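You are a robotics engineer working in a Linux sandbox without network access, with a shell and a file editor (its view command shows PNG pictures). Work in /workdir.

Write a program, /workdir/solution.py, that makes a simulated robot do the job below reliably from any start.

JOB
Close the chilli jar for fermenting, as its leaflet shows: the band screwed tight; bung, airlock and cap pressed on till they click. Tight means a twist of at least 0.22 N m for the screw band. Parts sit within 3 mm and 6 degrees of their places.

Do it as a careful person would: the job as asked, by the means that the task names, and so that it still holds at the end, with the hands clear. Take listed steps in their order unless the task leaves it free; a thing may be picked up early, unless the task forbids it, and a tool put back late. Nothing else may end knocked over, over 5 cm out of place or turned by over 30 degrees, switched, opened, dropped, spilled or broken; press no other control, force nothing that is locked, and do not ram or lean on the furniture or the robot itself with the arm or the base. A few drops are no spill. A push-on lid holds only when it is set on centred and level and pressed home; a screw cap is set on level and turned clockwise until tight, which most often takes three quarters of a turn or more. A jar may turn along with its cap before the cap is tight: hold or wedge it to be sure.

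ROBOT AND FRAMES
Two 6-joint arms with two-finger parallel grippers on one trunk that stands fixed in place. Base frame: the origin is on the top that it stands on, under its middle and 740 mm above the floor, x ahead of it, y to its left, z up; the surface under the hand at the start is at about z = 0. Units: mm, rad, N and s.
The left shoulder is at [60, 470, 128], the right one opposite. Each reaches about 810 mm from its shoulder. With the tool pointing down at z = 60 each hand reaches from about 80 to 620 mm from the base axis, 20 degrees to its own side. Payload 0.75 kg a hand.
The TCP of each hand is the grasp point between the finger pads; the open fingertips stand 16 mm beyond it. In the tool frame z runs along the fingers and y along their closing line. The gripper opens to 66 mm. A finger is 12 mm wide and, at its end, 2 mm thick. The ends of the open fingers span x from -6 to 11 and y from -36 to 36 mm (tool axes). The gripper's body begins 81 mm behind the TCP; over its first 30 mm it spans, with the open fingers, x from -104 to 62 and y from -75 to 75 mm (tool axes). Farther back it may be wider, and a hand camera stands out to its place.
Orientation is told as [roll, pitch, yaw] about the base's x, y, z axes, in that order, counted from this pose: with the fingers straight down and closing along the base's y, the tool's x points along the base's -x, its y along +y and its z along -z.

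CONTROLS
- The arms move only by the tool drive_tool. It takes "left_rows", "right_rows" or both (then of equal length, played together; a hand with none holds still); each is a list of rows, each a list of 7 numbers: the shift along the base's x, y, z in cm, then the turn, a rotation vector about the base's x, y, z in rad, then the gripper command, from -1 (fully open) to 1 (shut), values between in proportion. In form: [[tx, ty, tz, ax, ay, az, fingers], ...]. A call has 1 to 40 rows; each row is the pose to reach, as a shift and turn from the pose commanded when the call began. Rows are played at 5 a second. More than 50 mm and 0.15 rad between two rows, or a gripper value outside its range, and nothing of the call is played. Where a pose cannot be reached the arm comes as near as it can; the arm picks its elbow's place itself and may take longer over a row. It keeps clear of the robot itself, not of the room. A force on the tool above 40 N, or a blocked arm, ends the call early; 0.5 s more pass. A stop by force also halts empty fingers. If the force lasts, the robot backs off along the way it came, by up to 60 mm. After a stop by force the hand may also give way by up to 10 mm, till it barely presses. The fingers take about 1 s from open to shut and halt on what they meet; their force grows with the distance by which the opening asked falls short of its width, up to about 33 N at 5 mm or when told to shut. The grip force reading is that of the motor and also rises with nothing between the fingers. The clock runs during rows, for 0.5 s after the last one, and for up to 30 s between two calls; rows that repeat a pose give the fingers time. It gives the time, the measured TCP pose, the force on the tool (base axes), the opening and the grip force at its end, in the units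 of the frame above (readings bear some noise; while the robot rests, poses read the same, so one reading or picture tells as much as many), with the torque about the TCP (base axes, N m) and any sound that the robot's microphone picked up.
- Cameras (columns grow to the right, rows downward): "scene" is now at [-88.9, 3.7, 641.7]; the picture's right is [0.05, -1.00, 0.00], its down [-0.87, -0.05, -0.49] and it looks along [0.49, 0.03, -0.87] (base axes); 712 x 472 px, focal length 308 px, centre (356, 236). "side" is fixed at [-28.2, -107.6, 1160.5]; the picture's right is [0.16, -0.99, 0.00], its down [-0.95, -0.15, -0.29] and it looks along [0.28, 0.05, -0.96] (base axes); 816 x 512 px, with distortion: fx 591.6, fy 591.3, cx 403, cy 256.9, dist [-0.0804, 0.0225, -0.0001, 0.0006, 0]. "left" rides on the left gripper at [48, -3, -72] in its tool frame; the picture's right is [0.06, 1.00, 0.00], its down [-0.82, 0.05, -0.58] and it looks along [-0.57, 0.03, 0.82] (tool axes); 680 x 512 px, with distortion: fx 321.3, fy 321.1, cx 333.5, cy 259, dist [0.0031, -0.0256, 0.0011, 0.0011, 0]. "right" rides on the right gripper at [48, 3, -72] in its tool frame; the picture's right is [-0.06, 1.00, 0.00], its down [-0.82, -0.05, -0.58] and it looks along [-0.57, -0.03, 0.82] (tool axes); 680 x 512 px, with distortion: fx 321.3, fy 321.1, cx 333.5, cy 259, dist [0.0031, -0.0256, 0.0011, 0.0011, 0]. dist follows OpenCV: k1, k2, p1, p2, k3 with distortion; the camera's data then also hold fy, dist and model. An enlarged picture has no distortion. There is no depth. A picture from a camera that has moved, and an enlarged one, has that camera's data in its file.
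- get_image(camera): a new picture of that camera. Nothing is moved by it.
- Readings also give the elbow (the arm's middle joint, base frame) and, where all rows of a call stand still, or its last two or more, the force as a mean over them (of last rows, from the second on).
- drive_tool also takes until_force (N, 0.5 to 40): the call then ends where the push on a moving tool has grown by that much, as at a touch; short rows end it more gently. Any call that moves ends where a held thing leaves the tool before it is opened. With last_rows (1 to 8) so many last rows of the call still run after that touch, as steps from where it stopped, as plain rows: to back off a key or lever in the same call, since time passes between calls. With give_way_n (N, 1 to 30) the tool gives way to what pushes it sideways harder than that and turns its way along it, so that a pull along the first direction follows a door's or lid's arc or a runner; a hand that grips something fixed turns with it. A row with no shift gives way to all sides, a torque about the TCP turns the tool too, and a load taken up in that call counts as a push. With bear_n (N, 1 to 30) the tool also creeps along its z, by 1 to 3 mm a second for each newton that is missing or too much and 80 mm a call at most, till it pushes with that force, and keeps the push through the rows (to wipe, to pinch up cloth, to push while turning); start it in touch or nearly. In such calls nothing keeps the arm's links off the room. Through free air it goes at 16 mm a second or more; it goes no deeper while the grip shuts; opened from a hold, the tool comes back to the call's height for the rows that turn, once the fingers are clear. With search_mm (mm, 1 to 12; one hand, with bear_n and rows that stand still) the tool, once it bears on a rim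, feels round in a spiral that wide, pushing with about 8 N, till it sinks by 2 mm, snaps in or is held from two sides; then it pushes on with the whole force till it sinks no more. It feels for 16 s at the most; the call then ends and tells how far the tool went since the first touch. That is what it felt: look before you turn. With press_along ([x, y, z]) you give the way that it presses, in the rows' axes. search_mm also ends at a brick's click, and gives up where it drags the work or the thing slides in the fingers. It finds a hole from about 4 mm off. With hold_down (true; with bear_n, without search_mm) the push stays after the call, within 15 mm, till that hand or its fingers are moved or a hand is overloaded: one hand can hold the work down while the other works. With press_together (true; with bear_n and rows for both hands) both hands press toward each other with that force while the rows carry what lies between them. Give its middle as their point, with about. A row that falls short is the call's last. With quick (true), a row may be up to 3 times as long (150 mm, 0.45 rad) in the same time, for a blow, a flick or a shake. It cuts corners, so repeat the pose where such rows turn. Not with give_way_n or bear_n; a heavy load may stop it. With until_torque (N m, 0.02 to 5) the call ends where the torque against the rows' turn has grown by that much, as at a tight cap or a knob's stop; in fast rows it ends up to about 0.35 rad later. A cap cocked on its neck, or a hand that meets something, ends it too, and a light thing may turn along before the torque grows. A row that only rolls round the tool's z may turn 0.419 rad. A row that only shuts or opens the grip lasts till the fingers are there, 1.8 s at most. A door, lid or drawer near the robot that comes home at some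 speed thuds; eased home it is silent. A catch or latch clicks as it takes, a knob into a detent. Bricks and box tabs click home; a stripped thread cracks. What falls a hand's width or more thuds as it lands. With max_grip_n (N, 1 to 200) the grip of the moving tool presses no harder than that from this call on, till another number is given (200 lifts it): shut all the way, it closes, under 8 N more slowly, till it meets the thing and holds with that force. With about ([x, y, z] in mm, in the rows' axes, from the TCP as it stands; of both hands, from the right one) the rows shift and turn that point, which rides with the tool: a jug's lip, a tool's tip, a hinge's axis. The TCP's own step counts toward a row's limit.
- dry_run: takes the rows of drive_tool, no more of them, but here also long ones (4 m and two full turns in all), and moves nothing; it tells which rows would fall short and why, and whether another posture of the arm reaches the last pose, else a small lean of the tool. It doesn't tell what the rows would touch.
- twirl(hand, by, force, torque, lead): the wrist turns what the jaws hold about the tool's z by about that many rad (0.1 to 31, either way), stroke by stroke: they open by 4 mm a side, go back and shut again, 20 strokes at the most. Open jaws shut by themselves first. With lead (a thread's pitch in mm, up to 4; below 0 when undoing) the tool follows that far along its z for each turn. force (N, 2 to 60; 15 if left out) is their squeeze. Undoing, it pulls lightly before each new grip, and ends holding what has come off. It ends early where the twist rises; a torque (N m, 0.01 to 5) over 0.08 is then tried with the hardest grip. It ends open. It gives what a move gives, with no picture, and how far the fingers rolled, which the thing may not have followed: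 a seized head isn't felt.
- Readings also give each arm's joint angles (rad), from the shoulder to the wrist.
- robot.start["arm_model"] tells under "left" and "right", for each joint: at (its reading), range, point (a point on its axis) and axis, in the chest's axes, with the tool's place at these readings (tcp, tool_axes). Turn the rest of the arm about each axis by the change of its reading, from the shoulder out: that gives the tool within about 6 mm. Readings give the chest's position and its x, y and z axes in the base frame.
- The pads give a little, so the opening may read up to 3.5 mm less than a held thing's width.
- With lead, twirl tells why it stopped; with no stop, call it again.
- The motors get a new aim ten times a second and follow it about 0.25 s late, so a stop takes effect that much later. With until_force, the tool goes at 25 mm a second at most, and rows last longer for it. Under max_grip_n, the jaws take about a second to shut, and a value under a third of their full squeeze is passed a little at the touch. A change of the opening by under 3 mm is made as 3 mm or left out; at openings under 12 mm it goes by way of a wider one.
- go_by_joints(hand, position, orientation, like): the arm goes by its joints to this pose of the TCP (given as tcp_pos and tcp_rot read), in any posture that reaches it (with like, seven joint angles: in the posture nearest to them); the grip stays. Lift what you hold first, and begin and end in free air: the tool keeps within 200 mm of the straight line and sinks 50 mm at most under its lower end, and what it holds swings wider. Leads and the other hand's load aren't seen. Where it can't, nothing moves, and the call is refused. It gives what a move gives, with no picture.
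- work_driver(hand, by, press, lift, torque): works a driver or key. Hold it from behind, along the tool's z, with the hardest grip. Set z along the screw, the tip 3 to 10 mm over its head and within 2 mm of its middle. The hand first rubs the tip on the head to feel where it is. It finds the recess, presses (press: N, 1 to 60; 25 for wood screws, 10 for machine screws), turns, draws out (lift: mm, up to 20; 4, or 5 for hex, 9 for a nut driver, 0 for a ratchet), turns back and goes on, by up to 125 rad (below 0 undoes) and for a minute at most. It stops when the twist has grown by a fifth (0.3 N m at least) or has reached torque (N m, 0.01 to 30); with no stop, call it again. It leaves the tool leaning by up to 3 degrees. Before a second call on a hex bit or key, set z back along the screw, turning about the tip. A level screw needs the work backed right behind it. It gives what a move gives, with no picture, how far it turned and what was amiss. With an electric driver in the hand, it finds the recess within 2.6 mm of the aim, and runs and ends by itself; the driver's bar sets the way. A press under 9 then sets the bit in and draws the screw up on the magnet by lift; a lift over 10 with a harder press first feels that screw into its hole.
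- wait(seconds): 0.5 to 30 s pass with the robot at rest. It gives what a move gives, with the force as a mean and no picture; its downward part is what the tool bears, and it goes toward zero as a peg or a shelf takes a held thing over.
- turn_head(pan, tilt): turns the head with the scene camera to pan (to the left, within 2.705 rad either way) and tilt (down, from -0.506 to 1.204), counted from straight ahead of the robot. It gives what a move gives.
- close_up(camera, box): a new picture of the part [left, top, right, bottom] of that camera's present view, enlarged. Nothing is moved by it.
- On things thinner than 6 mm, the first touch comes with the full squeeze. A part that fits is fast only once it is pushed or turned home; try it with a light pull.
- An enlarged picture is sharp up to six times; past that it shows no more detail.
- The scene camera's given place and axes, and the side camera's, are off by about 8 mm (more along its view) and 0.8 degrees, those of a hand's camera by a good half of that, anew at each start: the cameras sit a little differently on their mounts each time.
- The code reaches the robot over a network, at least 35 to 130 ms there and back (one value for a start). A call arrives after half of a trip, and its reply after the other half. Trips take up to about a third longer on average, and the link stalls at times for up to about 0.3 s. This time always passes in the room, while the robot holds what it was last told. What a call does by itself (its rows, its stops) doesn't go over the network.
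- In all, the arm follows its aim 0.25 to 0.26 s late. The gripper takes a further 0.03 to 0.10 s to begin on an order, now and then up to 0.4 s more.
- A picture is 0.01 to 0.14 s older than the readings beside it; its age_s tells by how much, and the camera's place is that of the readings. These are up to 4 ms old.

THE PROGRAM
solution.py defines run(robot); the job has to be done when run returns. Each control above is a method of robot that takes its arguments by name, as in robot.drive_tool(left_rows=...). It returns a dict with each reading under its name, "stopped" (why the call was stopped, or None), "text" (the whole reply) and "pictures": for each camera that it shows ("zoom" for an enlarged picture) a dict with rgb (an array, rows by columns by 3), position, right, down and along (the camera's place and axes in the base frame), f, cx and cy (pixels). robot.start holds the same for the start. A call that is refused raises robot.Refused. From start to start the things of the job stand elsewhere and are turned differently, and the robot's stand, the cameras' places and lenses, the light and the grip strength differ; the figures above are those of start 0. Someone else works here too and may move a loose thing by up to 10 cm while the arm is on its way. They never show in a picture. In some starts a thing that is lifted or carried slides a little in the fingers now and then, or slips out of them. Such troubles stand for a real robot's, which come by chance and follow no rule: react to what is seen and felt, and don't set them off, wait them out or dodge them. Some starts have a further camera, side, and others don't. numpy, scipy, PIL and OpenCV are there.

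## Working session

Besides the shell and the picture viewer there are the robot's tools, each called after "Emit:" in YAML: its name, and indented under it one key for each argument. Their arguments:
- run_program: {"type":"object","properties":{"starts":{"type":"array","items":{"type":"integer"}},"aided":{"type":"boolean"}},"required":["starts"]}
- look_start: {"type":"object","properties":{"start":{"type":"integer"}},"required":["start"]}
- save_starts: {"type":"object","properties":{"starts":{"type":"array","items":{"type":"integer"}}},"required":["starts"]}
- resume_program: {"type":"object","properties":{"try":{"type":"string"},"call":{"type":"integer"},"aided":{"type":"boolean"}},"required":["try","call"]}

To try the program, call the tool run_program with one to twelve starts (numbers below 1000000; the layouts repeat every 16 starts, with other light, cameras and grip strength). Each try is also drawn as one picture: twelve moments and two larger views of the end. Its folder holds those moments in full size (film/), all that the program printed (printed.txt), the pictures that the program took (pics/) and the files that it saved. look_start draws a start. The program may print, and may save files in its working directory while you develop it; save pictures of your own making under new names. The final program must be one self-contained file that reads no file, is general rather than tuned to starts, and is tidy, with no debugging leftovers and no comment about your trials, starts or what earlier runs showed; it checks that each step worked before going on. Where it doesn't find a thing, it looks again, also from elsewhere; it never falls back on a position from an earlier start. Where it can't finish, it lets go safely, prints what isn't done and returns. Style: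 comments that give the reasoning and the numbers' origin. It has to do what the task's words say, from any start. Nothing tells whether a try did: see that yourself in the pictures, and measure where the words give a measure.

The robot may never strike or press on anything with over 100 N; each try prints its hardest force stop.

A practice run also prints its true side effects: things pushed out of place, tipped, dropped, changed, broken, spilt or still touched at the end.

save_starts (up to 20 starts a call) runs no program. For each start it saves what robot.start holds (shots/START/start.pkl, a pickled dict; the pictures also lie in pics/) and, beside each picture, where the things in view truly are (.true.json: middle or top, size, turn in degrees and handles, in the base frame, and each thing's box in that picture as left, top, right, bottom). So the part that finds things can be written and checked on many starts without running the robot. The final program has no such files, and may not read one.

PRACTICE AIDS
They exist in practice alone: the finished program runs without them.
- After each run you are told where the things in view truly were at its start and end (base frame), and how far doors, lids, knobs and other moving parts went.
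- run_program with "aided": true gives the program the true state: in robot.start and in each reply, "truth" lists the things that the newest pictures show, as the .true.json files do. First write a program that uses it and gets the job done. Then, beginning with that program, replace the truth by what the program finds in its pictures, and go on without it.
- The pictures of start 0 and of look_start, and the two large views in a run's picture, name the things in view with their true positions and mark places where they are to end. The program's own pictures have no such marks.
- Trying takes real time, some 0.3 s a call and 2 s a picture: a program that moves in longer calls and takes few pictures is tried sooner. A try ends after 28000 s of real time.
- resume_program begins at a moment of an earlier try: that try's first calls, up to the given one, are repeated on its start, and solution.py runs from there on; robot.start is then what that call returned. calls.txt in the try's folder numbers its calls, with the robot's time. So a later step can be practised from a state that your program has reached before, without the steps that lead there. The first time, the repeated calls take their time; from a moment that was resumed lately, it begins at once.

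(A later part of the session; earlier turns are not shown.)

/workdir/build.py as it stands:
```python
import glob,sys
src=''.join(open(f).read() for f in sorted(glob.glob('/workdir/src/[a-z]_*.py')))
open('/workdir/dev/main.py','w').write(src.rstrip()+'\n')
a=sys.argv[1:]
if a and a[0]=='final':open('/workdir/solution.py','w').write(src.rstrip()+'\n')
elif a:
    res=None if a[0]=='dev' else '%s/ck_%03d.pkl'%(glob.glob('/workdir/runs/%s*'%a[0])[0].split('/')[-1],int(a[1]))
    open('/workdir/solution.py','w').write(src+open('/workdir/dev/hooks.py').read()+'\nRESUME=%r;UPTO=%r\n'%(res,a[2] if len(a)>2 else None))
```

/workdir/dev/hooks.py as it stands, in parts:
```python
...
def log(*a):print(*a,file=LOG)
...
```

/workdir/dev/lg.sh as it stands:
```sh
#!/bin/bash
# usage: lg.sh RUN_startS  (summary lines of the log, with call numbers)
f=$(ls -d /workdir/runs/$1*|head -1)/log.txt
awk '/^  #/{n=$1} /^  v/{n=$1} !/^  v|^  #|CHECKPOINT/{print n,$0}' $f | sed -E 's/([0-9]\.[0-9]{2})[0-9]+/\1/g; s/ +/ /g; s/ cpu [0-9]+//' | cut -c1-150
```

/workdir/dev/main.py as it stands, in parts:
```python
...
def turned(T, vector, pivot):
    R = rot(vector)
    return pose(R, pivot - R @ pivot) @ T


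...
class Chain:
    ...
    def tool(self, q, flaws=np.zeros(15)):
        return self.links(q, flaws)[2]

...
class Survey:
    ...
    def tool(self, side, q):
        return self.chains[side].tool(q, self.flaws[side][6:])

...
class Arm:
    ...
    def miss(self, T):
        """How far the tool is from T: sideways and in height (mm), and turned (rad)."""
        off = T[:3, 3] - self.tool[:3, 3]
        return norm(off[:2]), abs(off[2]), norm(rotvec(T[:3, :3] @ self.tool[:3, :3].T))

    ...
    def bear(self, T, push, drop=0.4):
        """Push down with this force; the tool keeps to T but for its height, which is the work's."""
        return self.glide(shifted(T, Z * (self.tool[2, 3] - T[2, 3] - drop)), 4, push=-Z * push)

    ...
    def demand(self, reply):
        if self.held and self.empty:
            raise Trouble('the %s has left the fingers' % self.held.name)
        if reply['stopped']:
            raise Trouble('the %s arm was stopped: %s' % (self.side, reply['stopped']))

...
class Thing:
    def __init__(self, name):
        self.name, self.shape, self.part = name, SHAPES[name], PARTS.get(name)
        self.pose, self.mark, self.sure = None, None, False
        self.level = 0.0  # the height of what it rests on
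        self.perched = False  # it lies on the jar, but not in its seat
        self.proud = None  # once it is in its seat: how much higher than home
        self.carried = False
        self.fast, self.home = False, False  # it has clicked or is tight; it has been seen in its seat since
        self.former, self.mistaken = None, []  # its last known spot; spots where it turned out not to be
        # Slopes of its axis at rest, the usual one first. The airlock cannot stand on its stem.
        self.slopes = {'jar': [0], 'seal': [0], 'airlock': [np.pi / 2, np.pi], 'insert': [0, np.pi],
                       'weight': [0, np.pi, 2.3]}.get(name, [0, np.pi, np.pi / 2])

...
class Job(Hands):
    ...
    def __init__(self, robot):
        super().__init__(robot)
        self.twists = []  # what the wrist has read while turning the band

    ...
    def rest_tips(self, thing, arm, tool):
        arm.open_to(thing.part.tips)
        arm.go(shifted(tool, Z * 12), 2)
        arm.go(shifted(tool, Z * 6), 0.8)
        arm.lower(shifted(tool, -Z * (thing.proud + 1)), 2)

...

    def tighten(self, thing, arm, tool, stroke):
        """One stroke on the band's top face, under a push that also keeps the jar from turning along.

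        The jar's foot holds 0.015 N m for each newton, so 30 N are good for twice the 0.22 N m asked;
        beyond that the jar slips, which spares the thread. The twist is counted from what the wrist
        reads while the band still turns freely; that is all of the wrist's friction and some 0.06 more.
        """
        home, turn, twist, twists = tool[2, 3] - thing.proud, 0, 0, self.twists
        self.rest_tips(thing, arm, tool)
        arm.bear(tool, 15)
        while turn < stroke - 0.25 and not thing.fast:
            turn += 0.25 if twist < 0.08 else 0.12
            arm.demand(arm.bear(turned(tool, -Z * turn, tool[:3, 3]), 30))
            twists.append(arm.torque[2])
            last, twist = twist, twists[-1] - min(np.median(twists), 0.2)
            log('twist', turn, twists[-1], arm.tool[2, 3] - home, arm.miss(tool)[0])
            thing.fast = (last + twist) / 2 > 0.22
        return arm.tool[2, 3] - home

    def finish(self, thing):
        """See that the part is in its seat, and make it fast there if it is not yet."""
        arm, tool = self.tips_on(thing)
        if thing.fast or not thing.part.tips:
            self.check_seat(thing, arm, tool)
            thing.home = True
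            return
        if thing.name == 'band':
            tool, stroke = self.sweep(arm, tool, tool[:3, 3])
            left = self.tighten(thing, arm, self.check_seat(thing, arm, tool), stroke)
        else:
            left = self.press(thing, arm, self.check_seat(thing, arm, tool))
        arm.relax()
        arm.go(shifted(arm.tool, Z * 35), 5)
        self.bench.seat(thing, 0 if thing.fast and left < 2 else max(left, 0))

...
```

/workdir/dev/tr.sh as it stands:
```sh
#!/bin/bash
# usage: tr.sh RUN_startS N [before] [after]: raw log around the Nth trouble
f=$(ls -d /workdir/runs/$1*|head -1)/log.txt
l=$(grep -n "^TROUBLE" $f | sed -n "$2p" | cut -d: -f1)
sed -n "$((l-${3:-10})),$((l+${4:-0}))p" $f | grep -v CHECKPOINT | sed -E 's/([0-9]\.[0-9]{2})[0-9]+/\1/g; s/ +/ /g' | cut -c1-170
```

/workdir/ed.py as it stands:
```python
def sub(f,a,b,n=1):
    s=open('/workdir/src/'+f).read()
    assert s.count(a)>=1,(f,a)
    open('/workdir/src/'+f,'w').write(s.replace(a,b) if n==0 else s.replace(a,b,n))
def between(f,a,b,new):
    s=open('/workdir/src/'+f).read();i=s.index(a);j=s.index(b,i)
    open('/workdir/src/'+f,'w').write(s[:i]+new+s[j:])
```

```bash
cd /workdir && cat ed.py && cat > tmp/e.py <<'E'
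from ed import *
sub('g_bench', "'weight': [0, np.pi, 2.3]}", "'weight': [0, 2.3]}")
sub('g_bench', "The airlock cannot stand on its stem.", "The airlock cannot stand on its stem, nor the weight on its knob.")
between('i_job', "    def tighten(", "    def finish(", '''    def tighten(self, thing, arm, tool, stroke):
        """One stroke on the band's top face, under a push that also keeps the jar from turning along.

        The jar's foot holds some 0.014 N m for each newton, so the push is kept as high as the robot's
        own stop at 40 N allows. That is good for well over the 0.22 N m asked; beyond it the jar slips,
        which spares the thread. The twist is counted from what the wrist reads while the band still
        turns freely (0.2 N m at most), which takes in all of the wrist's friction.
        """
        home, turn, twist, push = tool[2, 3] - thing.proud, 0, 0, 26
        self.rest_tips(thing, arm, tool)
        arm.bear(tool, 15)
        while turn < stroke - 0.25 and not thing.fast:
            turn += 0.25 if twist < 0.08 else 0.12
            arm.demand(arm.bear(turned(tool, -Z * turn, tool[:3, 3]), push))
            push = np.clip(push + (32 - arm.force[2]) / 2, 22, 34)
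            last, twist = twist, arm.torque[2] - min(np.median(self.free_twists or arm.torque[2]), 0.2)
            if twist < 0.1:
                self.free_twists.append(arm.torque[2])
            log('twist', turn, arm.torque[2], arm.tool[2, 3] - home, arm.miss(tool)[0], arm.force[2], push)
            thing.fast = (last + twist) / 2 > 0.22
        return arm.tool[2, 3] - home

''')
sub('i_job', "self.twists = []  # what the wrist has read while turning the band", "self.free_twists = []  # what the wrist has read while the band turned freely")
E
PYTHONPATH=. python3 tmp/e.py; grep -n "twists" src/*.py dev/hooks.py
```

```text
def sub(f,a,b,n=1):
    s=open('/workdir/src/'+f).read()
    assert s.count(a)>=1,(f,a)
    open('/workdir/src/'+f,'w').write(s.replace(a,b) if n==0 else s.replace(a,b,n))
def between(f,a,b,new):
    s=open('/workdir/src/'+f).read();i=s.index(a);j=s.index(b,i)
    open('/workdir/src/'+f,'w').write(s[:i]+new+s[j:])
src/i_job.py:8:        self.twists = []  # what the wrist has read while turning the band
src/i_job.py:183:        home, turn, twist, twists = tool[2, 3] - thing.proud, 0, 0, self.twists
src/i_job.py:189:            twists.append(arm.torque[2])
src/i_job.py:190:            last, twist = twist, twists[-1] - min(np.median(twists), 0.2)
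src/i_job.py:191:            log('twist', turn, twists[-1], arm.tool[2, 3] - home, arm.miss(tool)[0])
dev/hooks.py:67:    vars(job).setdefault('twists',[]);job.bench.restack();JOB[0]=jobTraceback (most recent call last):
  File "/workdir/tmp/e.py", line 2, in <module>
    sub('g_bench', "'weight': [0, np.pi, 2.3]}", "'weight': [0, 2.3]}")
    ~~~^^^^^^^^^^^^^^^^^^^^^^^^^^^^^^^^^^^^^^^^^^^^^^^^^^^^^^^^^^^^^^^^
  File "/workdir/ed.py", line 2, in sub
    s=open('/workdir/src/'+f).read()
      ~~~~^^^^^^^^^^^^^^^^^^^
FileNotFoundError: [Errno 2] No such file or directory: '/workdir/src/g_bench'
```

```bash
cd /workdir && sed -i "s/'g_bench'/'g_bench.py'/; s/'i_job'/'i_job.py'/" tmp/e.py && PYTHONPATH=. python3 tmp/e.py; sed -i "s/setdefault('twists'/setdefault('free_twists'/" dev/hooks.py; grep -n "twists" src/*.py dev/hooks.py; python3 build.py dev
```

```text
src/i_job.py:8:        self.free_twists = []  # what the wrist has read while the band turned freely
src/i_job.py:191:            last, twist = twist, arm.torque[2] - min(np.median(self.free_twists or arm.torque[2]), 0.2)
src/i_job.py:193:                self.free_twists.append(arm.torque[2])
dev/hooks.py:67:    vars(job).setdefault('free_twists',[]);job.bench.restack();JOB[0]=job
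```

Emit:
run_program:
  starts: [74,52,54,57,59,71]

```text
start 74: the program ran to its end; ended at 891 s after 563 calls; force stops 0; side effects: none; picture: runs/034_start74/film.png
truly, at the start (base frame, mm): chilli jar middle [350.0, 147.0, 53.0], turned 70.0 degrees; stoneware weight middle [265.0, 463.0, 11.0], turned 72.0 degrees; rubber seal middle [209.0, 383.0, 18.0], turned 87.0 degrees; lid insert middle [376.0, 298.0, 9.0], turned -54.0 degrees; airlock float middle [185.0, -26.0, 18.0], turned 42.0 degrees; screw band middle [467.0, 322.0, 10.0], turned -156.0 degrees; rubber bung middle [443.0, 58.0, 9.0], turned 140.0 degrees; airlock middle [267.0, 187.0, 16.0], turned -169.0 degrees; airlock cap middle [246.0, 26.0, 7.0], turned 0.0 degrees; airlock holder middle [370.0, -15.0, 13.0], turned -90.0 degrees; fermenting jar leaflet middle [646.0, 301.0, 133.0], turned -88.0 degrees; seal rest middle [209.0, 383.0, 8.0], turned 87.0 degrees; oak stave middle [377.0, -349.0, 49.0], turned -180.0 degrees; coffee tower leaflet middle [586.0, -200.0, 133.0], turned 90.0 degrees; oak stave middle [423.0, -349.0, 49.0], turned -180.0 degrees; wing nut middle [260.0, -355.0, 11.0], turned -180.0 degrees
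truly, at the end (base frame, mm): chilli jar middle [345.0, 145.0, 53.0], turned 59.0 degrees; stoneware weight middle [346.0, 146.0, 91.0], turned -24.0 degrees; rubber seal middle [345.0, 145.0, 106.0], turned 28.0 degrees; lid insert middle [344.0, 144.0, 112.0], turned -81.0 degrees; airlock float middle [345.0, 146.0, 156.0], turned 27.0 degrees; screw band middle [345.0, 145.0, 105.0], turned 131.0 degrees; rubber bung middle [344.0, 144.0, 122.0], turned 179.0 degrees; airlock middle [344.0, 144.0, 148.0], turned 74.0 degrees; airlock cap middle [344.0, 144.0, 179.0], turned -13.0 degrees; oak stave middle [377.0, -425.0, 49.0], turned -180.0 degrees; oak stave middle [377.0, -387.0, 49.0], turned -180.0 degrees; oak stave middle [423.0, -425.0, 49.0], turned -180.0 degrees; oak stave middle [377.0, -349.0, 49.0], turned -180.0 degrees; oak stave middle [423.0, -387.0, 49.0], turned -180.0 degrees; top hoop middle [255.0, -470.0, 7.0], turned 90.0 degrees; oak stave middle [423.0, -349.0, 49.0], turned -180.0 degrees
{'the seal is not in its seat': 1}

start 52: the program ran to its end; ended at 765 s after 488 calls; force stops 0; side effects: none; picture: runs/034_start52/film.png
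truly, at the start (base frame, mm): chilli jar middle [148.0, 17.0, 53.0], turned -108.0 degrees; stoneware weight middle [295.0, 137.0, 11.0], turned 50.0 degrees; rubber seal middle [176.0, 263.0, 18.0], turned 58.0 degrees; lid insert middle [405.0, 222.0, 9.0], turned 106.0 degrees; airlock float middle [278.0, 201.0, 18.0], turned -147.0 degrees; screw band middle [330.0, 337.0, 10.0], turned -142.0 degrees; rubber bung middle [176.0, 95.0, 9.0], turned -81.0 degrees; airlock middle [275.0, -110.0, 16.0], turned 75.0 degrees; airlock cap middle [242.0, 30.0, 7.0], turned -127.0 degrees; oak stave middle [377.0, -425.0, 49.0], turned 180.0 degrees; oak stave middle [377.0, -387.0, 49.0], turned 180.0 degrees; oak stave middle [423.0, -425.0, 49.0], turned 180.0 degrees; oak stave middle [377.0, -349.0, 49.0], turned 180.0 degrees; oak stave middle [423.0, -387.0, 49.0], turned 180.0 degrees; top hoop middle [255.0, -470.0, 7.0], turned 90.0 degrees; oak stave middle [423.0, -349.0, 49.0], turned 180.0 degrees
truly, at the end (base frame, mm): chilli jar middle [154.0, 19.0, 53.0], turned -140.0 degrees; stoneware weight middle [155.0, 20.0, 91.0], turned 20.0 degrees; rubber seal middle [154.0, 18.0, 106.0], turned -2.0 degrees; lid insert middle [154.0, 18.0, 112.0], turned 89.0 degrees; airlock float middle [154.0, 19.0, 156.0], turned -178.0 degrees; screw band middle [154.0, 19.0, 105.0], turned 117.0 degrees; rubber bung middle [154.0, 18.0, 122.0], turned -106.0 degrees; airlock middle [154.0, 18.0, 148.0], turned -109.0 degrees; airlock cap middle [154.0, 18.0, 179.0], turned -98.0 degrees; oak stave middle [377.0, -425.0, 49.0], turned 180.0 degrees; oak stave middle [377.0, -387.0, 49.0], turned 180.0 degrees; oak stave middle [423.0, -425.0, 49.0], turned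 180.0 degrees; oak stave middle [377.0, -349.0, 49.0], turned 180.0 degrees; oak stave middle [423.0, -387.0, 49.0], turned 180.0 degrees; top hoop middle [255.0, -470.0, 7.0], turned 90.0 degrees; oak stave middle [423.0, -349.0, 49.0], turned 180.0 degrees
{'the airlock is not where it was': 1}

start 54: the program ran to its end; ended at 855 s after 540 calls; force stops 0; side effects: none; picture: runs/034_start54/film.png
truly, at the start (base frame, mm): chilli jar middle [230.0, 118.0, 53.0], turned -175.0 degrees; stoneware weight middle [139.0, 200.0, 11.0], turned -132.0 degrees; rubber seal middle [312.0, 313.0, 18.0], turned 126.0 degrees; lid insert middle [269.0, 421.0, 9.0], turned -154.0 degrees; airlock float middle [360.0, 144.0, 18.0], turned -84.0 degrees; screw band middle [127.0, 309.0, 10.0], turned -40.0 degrees; rubber bung middle [232.0, -9.0, 9.0], turned 37.0 degrees; airlock middle [235.0, -63.0, 16.0], turned 51.0 degrees; airlock cap middle [101.0, 74.0, 7.0], turned -65.0 degrees; oak stave middle [377.0, -375.0, 49.0], turned 180.0 degrees; oak stave middle [377.0, -337.0, 49.0], turned 180.0 degrees; oak stave middle [423.0, -375.0, 49.0], turned 180.0 degrees; top hoop middle [255.0, -420.0, 7.0], turned 90.0 degrees; oak stave middle [423.0, -337.0, 49.0], turned 180.0 degrees; oak stave middle [377.0, -299.0, 49.0], turned 180.0 degrees; stave holder middle [400.0, -375.0, 10.0], turned -90.0 degrees
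truly, at the end (base frame, mm): chilli jar middle [231.0, 127.0, 53.0], turned 173.0 degrees; stoneware weight middle [231.0, 128.0, 91.0], turned 6.0 degrees; rubber seal middle [231.0, 127.0, 106.0], turned 82.0 degrees; lid insert middle [231.0, 127.0, 112.0], turned 163.0 degrees; airlock float middle [231.0, 126.0, 156.0], turned -71.0 degrees; screw band middle [231.0, 127.0, 105.0], turned -71.0 degrees; rubber bung middle [231.0, 127.0, 122.0], turned 41.0 degrees; airlock middle [231.0, 127.0, 148.0], turned 60.0 degrees; airlock cap middle [231.0, 127.0, 179.0], turned -48.0 degrees; oak stave middle [377.0, -375.0, 49.0], turned 180.0 degrees; oak stave middle [377.0, -337.0, 49.0], turned 180.0 degrees; oak stave middle [423.0, -375.0, 49.0], turned 180.0 degrees; top hoop middle [255.0, -420.0, 7.0], turned 90.0 degrees; oak stave middle [423.0, -337.0, 49.0], turned 180.0 degrees; oak stave middle [377.0, -299.0, 49.0], turned 180.0 degrees; stave holder middle [400.0, -375.0, 10.0], turned -90.0 degrees
{'the fingers have not closed on the insert': 1, 'the insert is not where it was': 1, 'the airlock has met the rim': 1}

start 57: the program ran to its end; ended at 959 s after 589 calls; force stops 1, the hardest at 40 N; side effects: none; picture: runs/034_start57/film.png
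truly, at the start (base frame, mm): chilli jar middle [298.0, 150.0, 53.0], turned -77.0 degrees; stoneware weight middle [214.0, 81.0, 11.0], turned -171.0 degrees; rubber seal middle [336.0, 375.0, 18.0], turned 71.0 degrees; lid insert middle [181.0, 213.0, 9.0], turned 26.0 degrees; airlock float middle [218.0, -13.0, 18.0], turned 24.0 degrees; screw band middle [413.0, 235.0, 10.0], turned 99.0 degrees; rubber bung middle [407.0, -128.0, 9.0], turned -158.0 degrees; airlock middle [299.0, 262.0, 16.0], turned 55.0 degrees; airlock cap middle [176.0, -87.0, 7.0], turned 173.0 degrees; airlock holder middle [370.0, -15.0, 13.0], turned -90.0 degrees; seal rest middle [336.0, 375.0, 8.0], turned 71.0 degrees; oak stave middle [377.0, -349.0, 49.0], turned 180.0 degrees; coffee tower leaflet middle [586.0, -200.0, 133.0], turned 90.0 degrees; oak stave middle [423.0, -349.0, 49.0], turned 180.0 degrees; wing nut middle [260.0, -355.0, 11.0], turned -180.0 degrees; fermenting jar leaflet middle [636.0, 280.0, 133.0], turned -76.0 degrees
truly, at the end (base frame, mm): chilli jar middle [305.0, 156.0, 53.0], turned -121.0 degrees; stoneware weight middle [307.0, 156.0, 91.0], turned -157.0 degrees; lid insert middle [306.0, 156.0, 112.0], turned 41.0 degrees; airlock float middle [304.0, 156.0, 156.0], turned 42.0 degrees; screw band middle [305.0, 156.0, 105.0], turned 37.0 degrees; rubber bung middle [306.0, 156.0, 122.0], turned -106.0 degrees; airlock middle [306.0, 156.0, 148.0], turned 49.0 degrees; airlock cap middle [306.0, 156.0, 179.0], turned -172.0 degrees; oak stave middle [377.0, -425.0, 49.0], turned 180.0 degrees; oak stave middle [377.0, -387.0, 49.0], turned 180.0 degrees; oak stave middle [423.0, -425.0, 49.0], turned 180.0 degrees; oak stave middle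 [377.0, -349.0, 49.0], turned 180.0 degrees; oak stave middle [423.0, -387.0, 49.0], turned 180.0 degrees; top hoop middle [255.0, -470.0, 7.0], turned 90.0 degrees; oak stave middle [423.0, -349.0, 49.0], turned 180.0 degrees; stave holder middle [400.0, -425.0, 10.0], turned -90.0 degrees
{'the left arm was stopped: stopped in row 6 (left hand): the force on the tool passed its limit at 40 N (the readings are from after the stop); the commanded pose is now the measured one': 1, 'the airlock has swung in the fingers': 1, 'the airlock is not where it was': 2}

start 59: the program ran to its end; ended at 442 s after 282 calls; force stops 8, the hardest at 45 N; side effects: none; picture: runs/034_start59/film.png
truly, at the start (base frame, mm): chilli jar middle [218.0, 196.0, 53.0], turned -33.0 degrees; stoneware weight middle [409.0, 369.0, 11.0], turned 179.0 degrees; rubber seal middle [240.0, 331.0, 18.0], turned 86.0 degrees; lid insert middle [269.0, -47.0, 9.0], turned -100.0 degrees; airlock float middle [326.0, 196.0, 18.0], turned 116.0 degrees; screw band middle [433.0, 104.0, 10.0], turned -169.0 degrees; rubber bung middle [458.0, 37.0, 9.0], turned -158.0 degrees; airlock middle [194.0, -101.0, 16.0], turned 117.0 degrees; airlock cap middle [331.0, -235.0, 7.0], turned -63.0 degrees; oak stave middle [377.0, -475.0, 49.0], turned 180.0 degrees; oak stave middle [377.0, -437.0, 49.0], turned 180.0 degrees; oak stave middle [377.0, -399.0, 49.0], turned 180.0 degrees; seal rest middle [240.0, 331.0, 8.0], turned 86.0 degrees; oak stave middle [423.0, -475.0, 49.0], turned 180.0 degrees; oak stave middle [423.0, -437.0, 49.0], turned 180.0 degrees; oak stave middle [423.0, -399.0, 49.0], turned 180.0 degrees
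truly, at the end (base frame, mm): chilli jar middle [210.0, 209.0, 53.0], turned -32.0 degrees; stoneware weight middle [211.0, 207.0, 91.0], turned -150.0 degrees; rubber seal middle [240.0, 331.0, 18.0], turned 86.0 degrees; lid insert middle [269.0, -47.0, 9.0], turned -100.0 degrees; airlock float middle [326.0, 196.0, 18.0], turned 116.0 degrees; screw band middle [433.0, 104.0, 10.0], turned -169.0 degrees; rubber bung middle [458.0, 37.0, 9.0], turned -158.0 degrees; airlock middle [194.0, -101.0, 16.0], turned 117.0 degrees; airlock cap middle [331.0, -235.0, 7.0], turned -63.0 degrees; oak stave middle [377.0, -475.0, 49.0], turned 180.0 degrees; oak stave middle [377.0, -437.0, 49.0], turned 180.0 degrees; oak stave middle [377.0, -399.0, 49.0], turned 180.0 degrees; oak stave middle [423.0, -475.0, 49.0], turned 180.0 degrees; oak stave middle [423.0, -437.0, 49.0], turned 180.0 degrees; oak stave middle [423.0, -399.0, 49.0], turned 180.0 degrees; wing nut middle [260.0, -405.0, 11.0], turned -180.0 degrees
Not done: weight, seal, insert, band, bung, airlock, float, cap (the left arm was stopped: stopped in row 2 (left hand): the force on the tool passed its limit at 42 N (the readings are from after the stop); the commanded pose is now the measured one).
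{'the weight is not in its seat': 1, 'the left arm was stopped: stopped in row 2 (left hand): the force on the tool passed its limit at 44 N (the readings are from after the stop); the commanded pose is now the measured one': 1, 'the left arm was stopped: stopped in row 2 (left hand): the force on the tool passed its limit at 40 N (the readings are from after the stop); the commanded pose is now the measured one': 2, 'the left arm was stopped: stopped in row 2 (left hand): the force on the tool passed its limit at 45 N (the readings are from after the stop); the commanded pose is now the measured one': 1, 'the left arm does not get to its pose': 2, 'the left arm was stopped: stopped in row 2 (left hand): the force on the tool passed its limit at 42 N (the readings are from after the stop); the commanded pose is now the measured one': 3, 'the left arm was stopped: stopped in row 2 (left hand): the force on the tool passed its limit at 41 N (the readings are from after the stop); the commanded pose is now the measured one': 1, 'the fingers have not closed on the weight': 1}

start 71: the program ran to its end; ended at 1016 s after 619 calls; force stops 0; side effects: none; picture: runs/034_start71/film.png
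truly, at the start (base frame, mm): chilli jar middle [239.0, -95.0, 53.0], turned -125.0 degrees; stoneware weight middle [393.0, 186.0, 11.0], turned -52.0 degrees; rubber seal middle [271.0, 403.0, 18.0], turned 99.0 degrees; lid insert middle [391.0, 363.0, 9.0], turned -146.0 degrees; airlock float middle [335.0, 154.0, 18.0], turned -134.0 degrees; screw band middle [258.0, 71.0, 10.0], turned -124.0 degrees; rubber bung middle [263.0, 155.0, 9.0], turned -128.0 degrees; airlock middle [166.0, 107.0, 16.0], turned 173.0 degrees; airlock cap middle [138.0, -10.0, 7.0], turned 57.0 degrees; airlock holder middle [370.0, -15.0, 13.0], turned -90.0 degrees; seal rest middle [271.0, 403.0, 8.0], turned 99.0 degrees; fermenting jar leaflet middle [644.0, 286.0, 133.0], turned -85.0 degrees; oak stave middle [377.0, -349.0, 49.0], turned -180.0 degrees; coffee tower leaflet middle [586.0, -200.0, 133.0], turned 90.0 degrees; oak stave middle [423.0, -349.0, 49.0], turned -180.0 degrees; wing nut middle [260.0, -355.0, 11.0], turned -180.0 degrees
truly, at the end (base frame, mm): chilli jar middle [236.0, -95.0, 53.0], turned -147.0 degrees; stoneware weight middle [237.0, -96.0, 91.0], turned -74.0 degrees; rubber seal middle [236.0, -95.0, 106.0], turned 20.0 degrees; lid insert middle [237.0, -95.0, 112.0], turned 133.0 degrees; airlock float middle [238.0, -97.0, 156.0], turned 109.0 degrees; screw band middle [236.0, -95.0, 105.0], turned 152.0 degrees; rubber bung middle [237.0, -95.0, 122.0], turned -149.0 degrees; airlock middle [237.0, -95.0, 148.0], turned 53.0 degrees; airlock cap middle [237.0, -95.0, 179.0], turned -3.0 degrees; oak stave middle [377.0, -425.0, 49.0], turned -180.0 degrees; oak stave middle [377.0, -387.0, 49.0], turned -180.0 degrees; oak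 stave middle [423.0, -425.0, 49.0], turned -180.0 degrees; oak stave middle [377.0, -349.0, 49.0], turned -180.0 degrees; oak stave middle [423.0, -387.0, 49.0], turned -180.0 degrees; top hoop middle [255.0, -470.0, 7.0], turned 90.0 degrees; oak stave middle [423.0, -349.0, 49.0], turned -180.0 degrees
{}
```

```bash
cd /workdir && dev/lg.sh 034_start59 | cut -c1-170 | tail -48; dev/tr.sh 034_start59 1 32 12 | cut -c1-170
```

```text
v48 STEP weight t 102.2
v48 PICK weight left cost 1.3 lean 0 at [410. 365. -0.] [0. 0. 1.] q [ 0.3 0.23 1.98 -0.03 0.95 -1.23]
#66 LOWER [ 0.1 0.1 -0.3]
#68 STEP weight t 133.4
#68 SETON weight q [ 1.06 -0.04 2.02 -0.03 1.17 0.05]
v71 HOLD weight True d [ 1.4 -0.5 -1.7] tilt 0.2 w 12.7
v71 AIM [219.5 193.1 105.9] mark [219.2 193.3 -0.1]
v73 HOLD weight True d [ 0.1 -0. -0. ] tilt 0.1 w 12.7
v73 AIM [219.5 192.9 105.9] mark [219.1 193.2 -0.1]
#87 LOWER [ 0.8 -1.4 0.6]
#90 STEP weight t 170.0
v93 CHECK weight [ 1.93 -2.52 0.35] 0.07 0 0.68
v93 TROUBLE the weight is not in its seat
#94 STEP weight t 174.8
#94 PICK weight left cost 0.8 lean 0 at [222. 190. 79.] [-0. -0. 1.] q [ 1.06 -0.02 2.01 -0.03 1.17 -0.47]
#110 TROUBLE the left arm was stopped: stopped in row 2 (left hand): the force on the tool passed its limit at 44 N (the readings are from after the s
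#111 STEP weight t 193.8
#111 PICK weight left cost 0.8 lean 0 at [222. 190. 79.] [-0. -0. 1.] q [ 1.05 -0.02 2. -0.03 1.17 0.56]
#124 TROUBLE the left arm was stopped: stopped in row 2 (left hand): the force on the tool passed its limit at 40 N (the readings are from after the s
#125 STEP weight t 211.3
#125 PICK weight left cost 0.9 lean 0 at [222. 190. 79.] [-0. -0. 1.] q [ 1.05 -0.03 2.01 -0.03 1.17 1.09]
#143 TROUBLE the left arm was stopped: stopped in row 2 (left hand): the force on the tool passed its limit at 45 N (the readings are from after the s
#144 STEP weight t 233.3
#144 PICK weight left cost 0.9 lean 0 at [222. 190. 79.] [-0. -0. 1.] q [ 1.06 -0.03 2.01 -0.03 1.17 -0.99]
#161 TROUBLE the left arm does not get to its pose
#162 STEP weight t 256.7
#162 PICK weight left cost 1.0 lean 0 at [222. 190. 79.] [-0. -0. 1.] q [ 1.06 -0.03 2.01 -0.03 1.17 -1.52]
#179 TROUBLE the left arm was stopped: stopped in row 2 (left hand): the force on the tool passed its limit at 42 N (the readings are from after the s
#180 STEP weight t 277.2
#180 PICK weight left cost 1.1 lean 0 at [222. 190. 79.] [-0. -0. 1.] q [ 1.05 -0.03 2.01 -0.03 1.17 1.61]
#195 TROUBLE the left arm was stopped: stopped in row 2 (left hand): the force on the tool passed its limit at 42 N (the readings are from after the s
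#196 STEP weight t 300.9
#196 PICK weight left cost 1.1 lean 0 at [222. 190. 79.] [-0. -0. 1.] q [ 1.06 -0.04 2.02 -0.03 1.17 -2.04]
#211 TROUBLE the left arm was stopped: stopped in row 2 (left hand): the force on the tool passed its limit at 41 N (the readings are from after the s
#212 STEP weight t 325.8
#212 PICK weight left cost 1.2 lean 0 at [222. 190. 79.] [-0. -0. 1.] q [ 1.05 -0.04 2.02 -0.03 1.17 2.13]
#228 TROUBLE the left arm does not get to its pose
#229 STEP weight t 352.6
#229 PICK weight left cost 1.5 lean 0 at [222. 190. 79.] [-0. -0. 1.] q [ 1.06 -0.04 2.02 -0.03 1.17 -2.57]
#244 LOWER [-0.1 0.4 0.5]
#245 TROUBLE the fingers have not closed on the weight
#248 STEP weight t 386.2
#248 PICK weight left cost 1.6 lean 0 at [222. 190. 79.] [-0. -0. 1.] q [ 1.05 -0.04 2.02 -0.03 1.17 2.66]
#263 TROUBLE the left arm was stopped: stopped in row 2 (left hand): the force on the tool passed its limit at 40 N (the readings are from after the s
#264 STEP weight t 414.4
#264 PICK weight left cost 2.7 lean 0 at [222. 190. 79.] [-0. -0. 1.] q [ 1.06 -0.03 2.01 -0.03 1.17 0.05]
#279 TROUBLE the left arm was stopped: stopped in row 2 (left hand): the force on the tool passed its limit at 42 N (the readings are from after the s
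#282 END 441.9
 v73 jar sup 0.49 sh 0.64 at [219.6 193. -0.8] ax [ 0.1 -0.1 57.3] d [-0.1 0.1 -1.1]
 v73 float sup 0.66 sh 1.00 at [327.2 192.4 -1. ] ax [-0.6 0.2 57.3] d [ 0.9 -0.3 -1.1]
 v73 jar like 0.66
AIM [219.5 192.9 105.9] mark [219.1 193.2 -0.1]
 #74 t141 l n2 [ 2.53 1.84 -17.17] p [223.0, 191.9, 141.3] F [-0.6, -1.2, 2.4] T [0.11, -0.05, 0.07] w 12.7 19.3
 #75 t142 l n2 [ 2.59 -2.99 4.79] p [222.9, 193.0, 141.7] F [-4.6, 5.3, -3.0] T [-0.04, -0.12, 0.03] w 12.7 19.2
 #76 t143 l n2 [-0.73 1.88 1.28] p [224.0, 191.6, 141.8] F [1.2, -5.2, -0.8] T [0.16, -0.03, 0.09] w 12.7 19.7
 #77 t144 l n2 [-1.19 -0.97 -9.54] p [224.8, 190.3, 138.8] F [0.2, -0.2, 2.1] T [-0.02, -0.11, -0.02] w 12.7 19.2
 #78 t145 l n2 [-1.6 2.15 -1.06] p [223.9, 192.8, 138.0] F [0.5, -0.3, 1.6] T [-0.11, 0.0, -0.09] w 12.7 19.3
 #79 t146 l n2 [ 0.96 -2.76 0.68] p [223.9, 191.4, 136.8] F [-1.6, 1.9, 1.1] T [0.1, -0.02, 0.05] w 12.7 19.6
 #80 t148 l n6 [-0.5 1.21 -5.89] p [224.7, 191.4, 133.0] F [1.0, -0.9, 2.9] T [0.06, 0.11, -0.05] w 12.7 19.5
 #81 t150 l n6 [-0. -0.05 -3.88] p [224.3, 191.6, 129.5] F [-0.9, -1.2, 3.7] T [0.13, 0.0, 0.09] w 12.7 19.3
 #82 t152 l n6 [-0. -0.04 -3.5 ] p [224.4, 191.6, 125.2] F [-0.1, 0.7, 2.2] T [0.1, 0.05, 0.04] w 12.7 19.6
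 #83 t153 l n6 [-0.01 -0.05 -4.31] p [224.2, 191.2, 121.1] F [1.0, -0.8, 3.1] T [0.13, 0.04, 0.02] w 12.7 19.5
 #84 t155 l n6 [-0.01 -0.05 -4.1 ] p [224.3, 191.2, 117.0] F [0.4, -0.4, 2.8] T [0.1, 0.04, -0.02] w 12.7 19.5
 #85 t157 l n6 [-0.01 -0.05 -4.11] p [224.4, 191.1, 113.9] F [0.2, -0.8, 3.4] T [0.14, 0.03, 0.02] w 12.7 19.4
 #86 t159 l n6 [-0.01 -0.04 -3.1 ] p [224.3, 190.7, 110.7] F [0.1, -0.6, 2.8] T [0.08, 0.09, 0.02] w 12.7 20.1
 #87 t160 l n6 [-0. -0.02 -1.67] p [224.6, 190.2, 108.8] F [1.8, -0.9, 3.2] T [0.08, 0.05, -0.01] w 12.7 19.5
LOWER [ 0.8 -1.4 0.6]
 #88 t162 l n6 [ 2.99 -5.26 4.74] p [225.4, 189.7, 108.1] F [-3.4, 7.1, -0.8] T [-0.08, 0.03, 0.09] w 12.7 19.2
 #89 t169 l n2 [0. 0. 0.] p [225.3, 189.5, 108.4] F [-0.4, 1.1, 2.7] T [-0.11, 0.02, 0.0] w 15.6 0.0
 #90 t170 l n4 [-0.62 1.1 47.01] p [225.0, 189.0, 149.7] F [-0.4, 1.2, -4.3] T [-0.03, -0.08, 0.02] w 21.8 0.0
STEP weight t 170.0 cpu 50
 #91 t171 l n4 [-3.89 7.94 -1.29] p [222.5, 192.0, 153.9] F [3.9, -7.5, 1.1] T [-0.05, -0.13, -0.04] w 21.8 0.1
 #92 t173 l n2 [0. 0. 0.] p [222.1, 192.7, 153.7] F [2.3, -4.7, 0.0] T [-0.13, 0.04, -0.09] w 66.0 0.0
 v93 jar sup 0.35 sh 0.95 at [219.7 192.9 -1. ] ax [ 0.1 -0.1 57.3] d [-0.1 -0.2 -1.2]
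 v93 jar like 0.52
 v93 weight sup 0.60 sh 1.00 at [221.6 190.3 79.5] ax [-0.1 -0. 57.3] d [ 0.1 -0.2 -1.8]
 v93 weight like 0.69
 v93 weight like 0.69
CHECK weight [ 1.93 -2.52 0.35] 0.07 0 0.68
TROUBLE the weight is not in its seat
 #94 t175 l n4 [ 1.1 -1.64 44.53] p [221.9, 193.0, 192.7] F [-1.0, -0.4, -4.8] T [-0.02, -0.1, 0.06] w 66.0 0.0
STEP weight t 174.8 cpu 51
PICK weight left cost 0.8 lean 0 at [222. 190. 79.] [-0. -0. 1.] q [ 1.06 -0.02 2.01 -0.03 1.17 -0.47]
 #95 t176 l n2 [0. 0. 0.] p [222.0, 192.9, 193.1] F [-0.4, -0.2, -4.1] T [-0.03, -0.07, 0.05] w 66.0 0.0
 #96 t178 l n6 [ 0.28 -1.06 -17.23] p [224.6, 191.8, 185.6] F [1.1, -0.8, 3.2] T [0.05, 0.12, 0.11] w 66.0 0.1
 #97 t179 l n5 [-0.76 -2.19 -5.66] p [224.4, 190.4, 178.4] F [1.5, -1.4, 1.6] T [-0.11, 0.03, 0.07] w 66.0 0.1
 v98 jar sup 0.44 sh 1.00 at [219.7 193. -0.3] ax [-0.2 -0.3 57.3] d [ 0.2 -0.1 -0.3]
 v98 float sup 0.60 sh 1.00 at [327. 192.2 -1.8] ax [ 0.4 -0.2 57.3] d [ 0.8 -0.6 -1.9]
 v98 insert sup 0.54 sh 1.00 at [268.7 -49.7 -0.8] ax [ 0.4 0. 57.3] d [ 1.5 0.2 -0.8]
 v98 cap sup 0.66 sh 1.00 at [ 330.7 -237.9 -1.7] ax [-0.2 0.1 57.3] d [-0.3 -2.1 -0. ]
 v98 weight sup 0.54 sh 1.00 at [221.3 189.9 80.1] ax [-0. 0.8 57.3] d [-0.3 -0. 0.3]
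```

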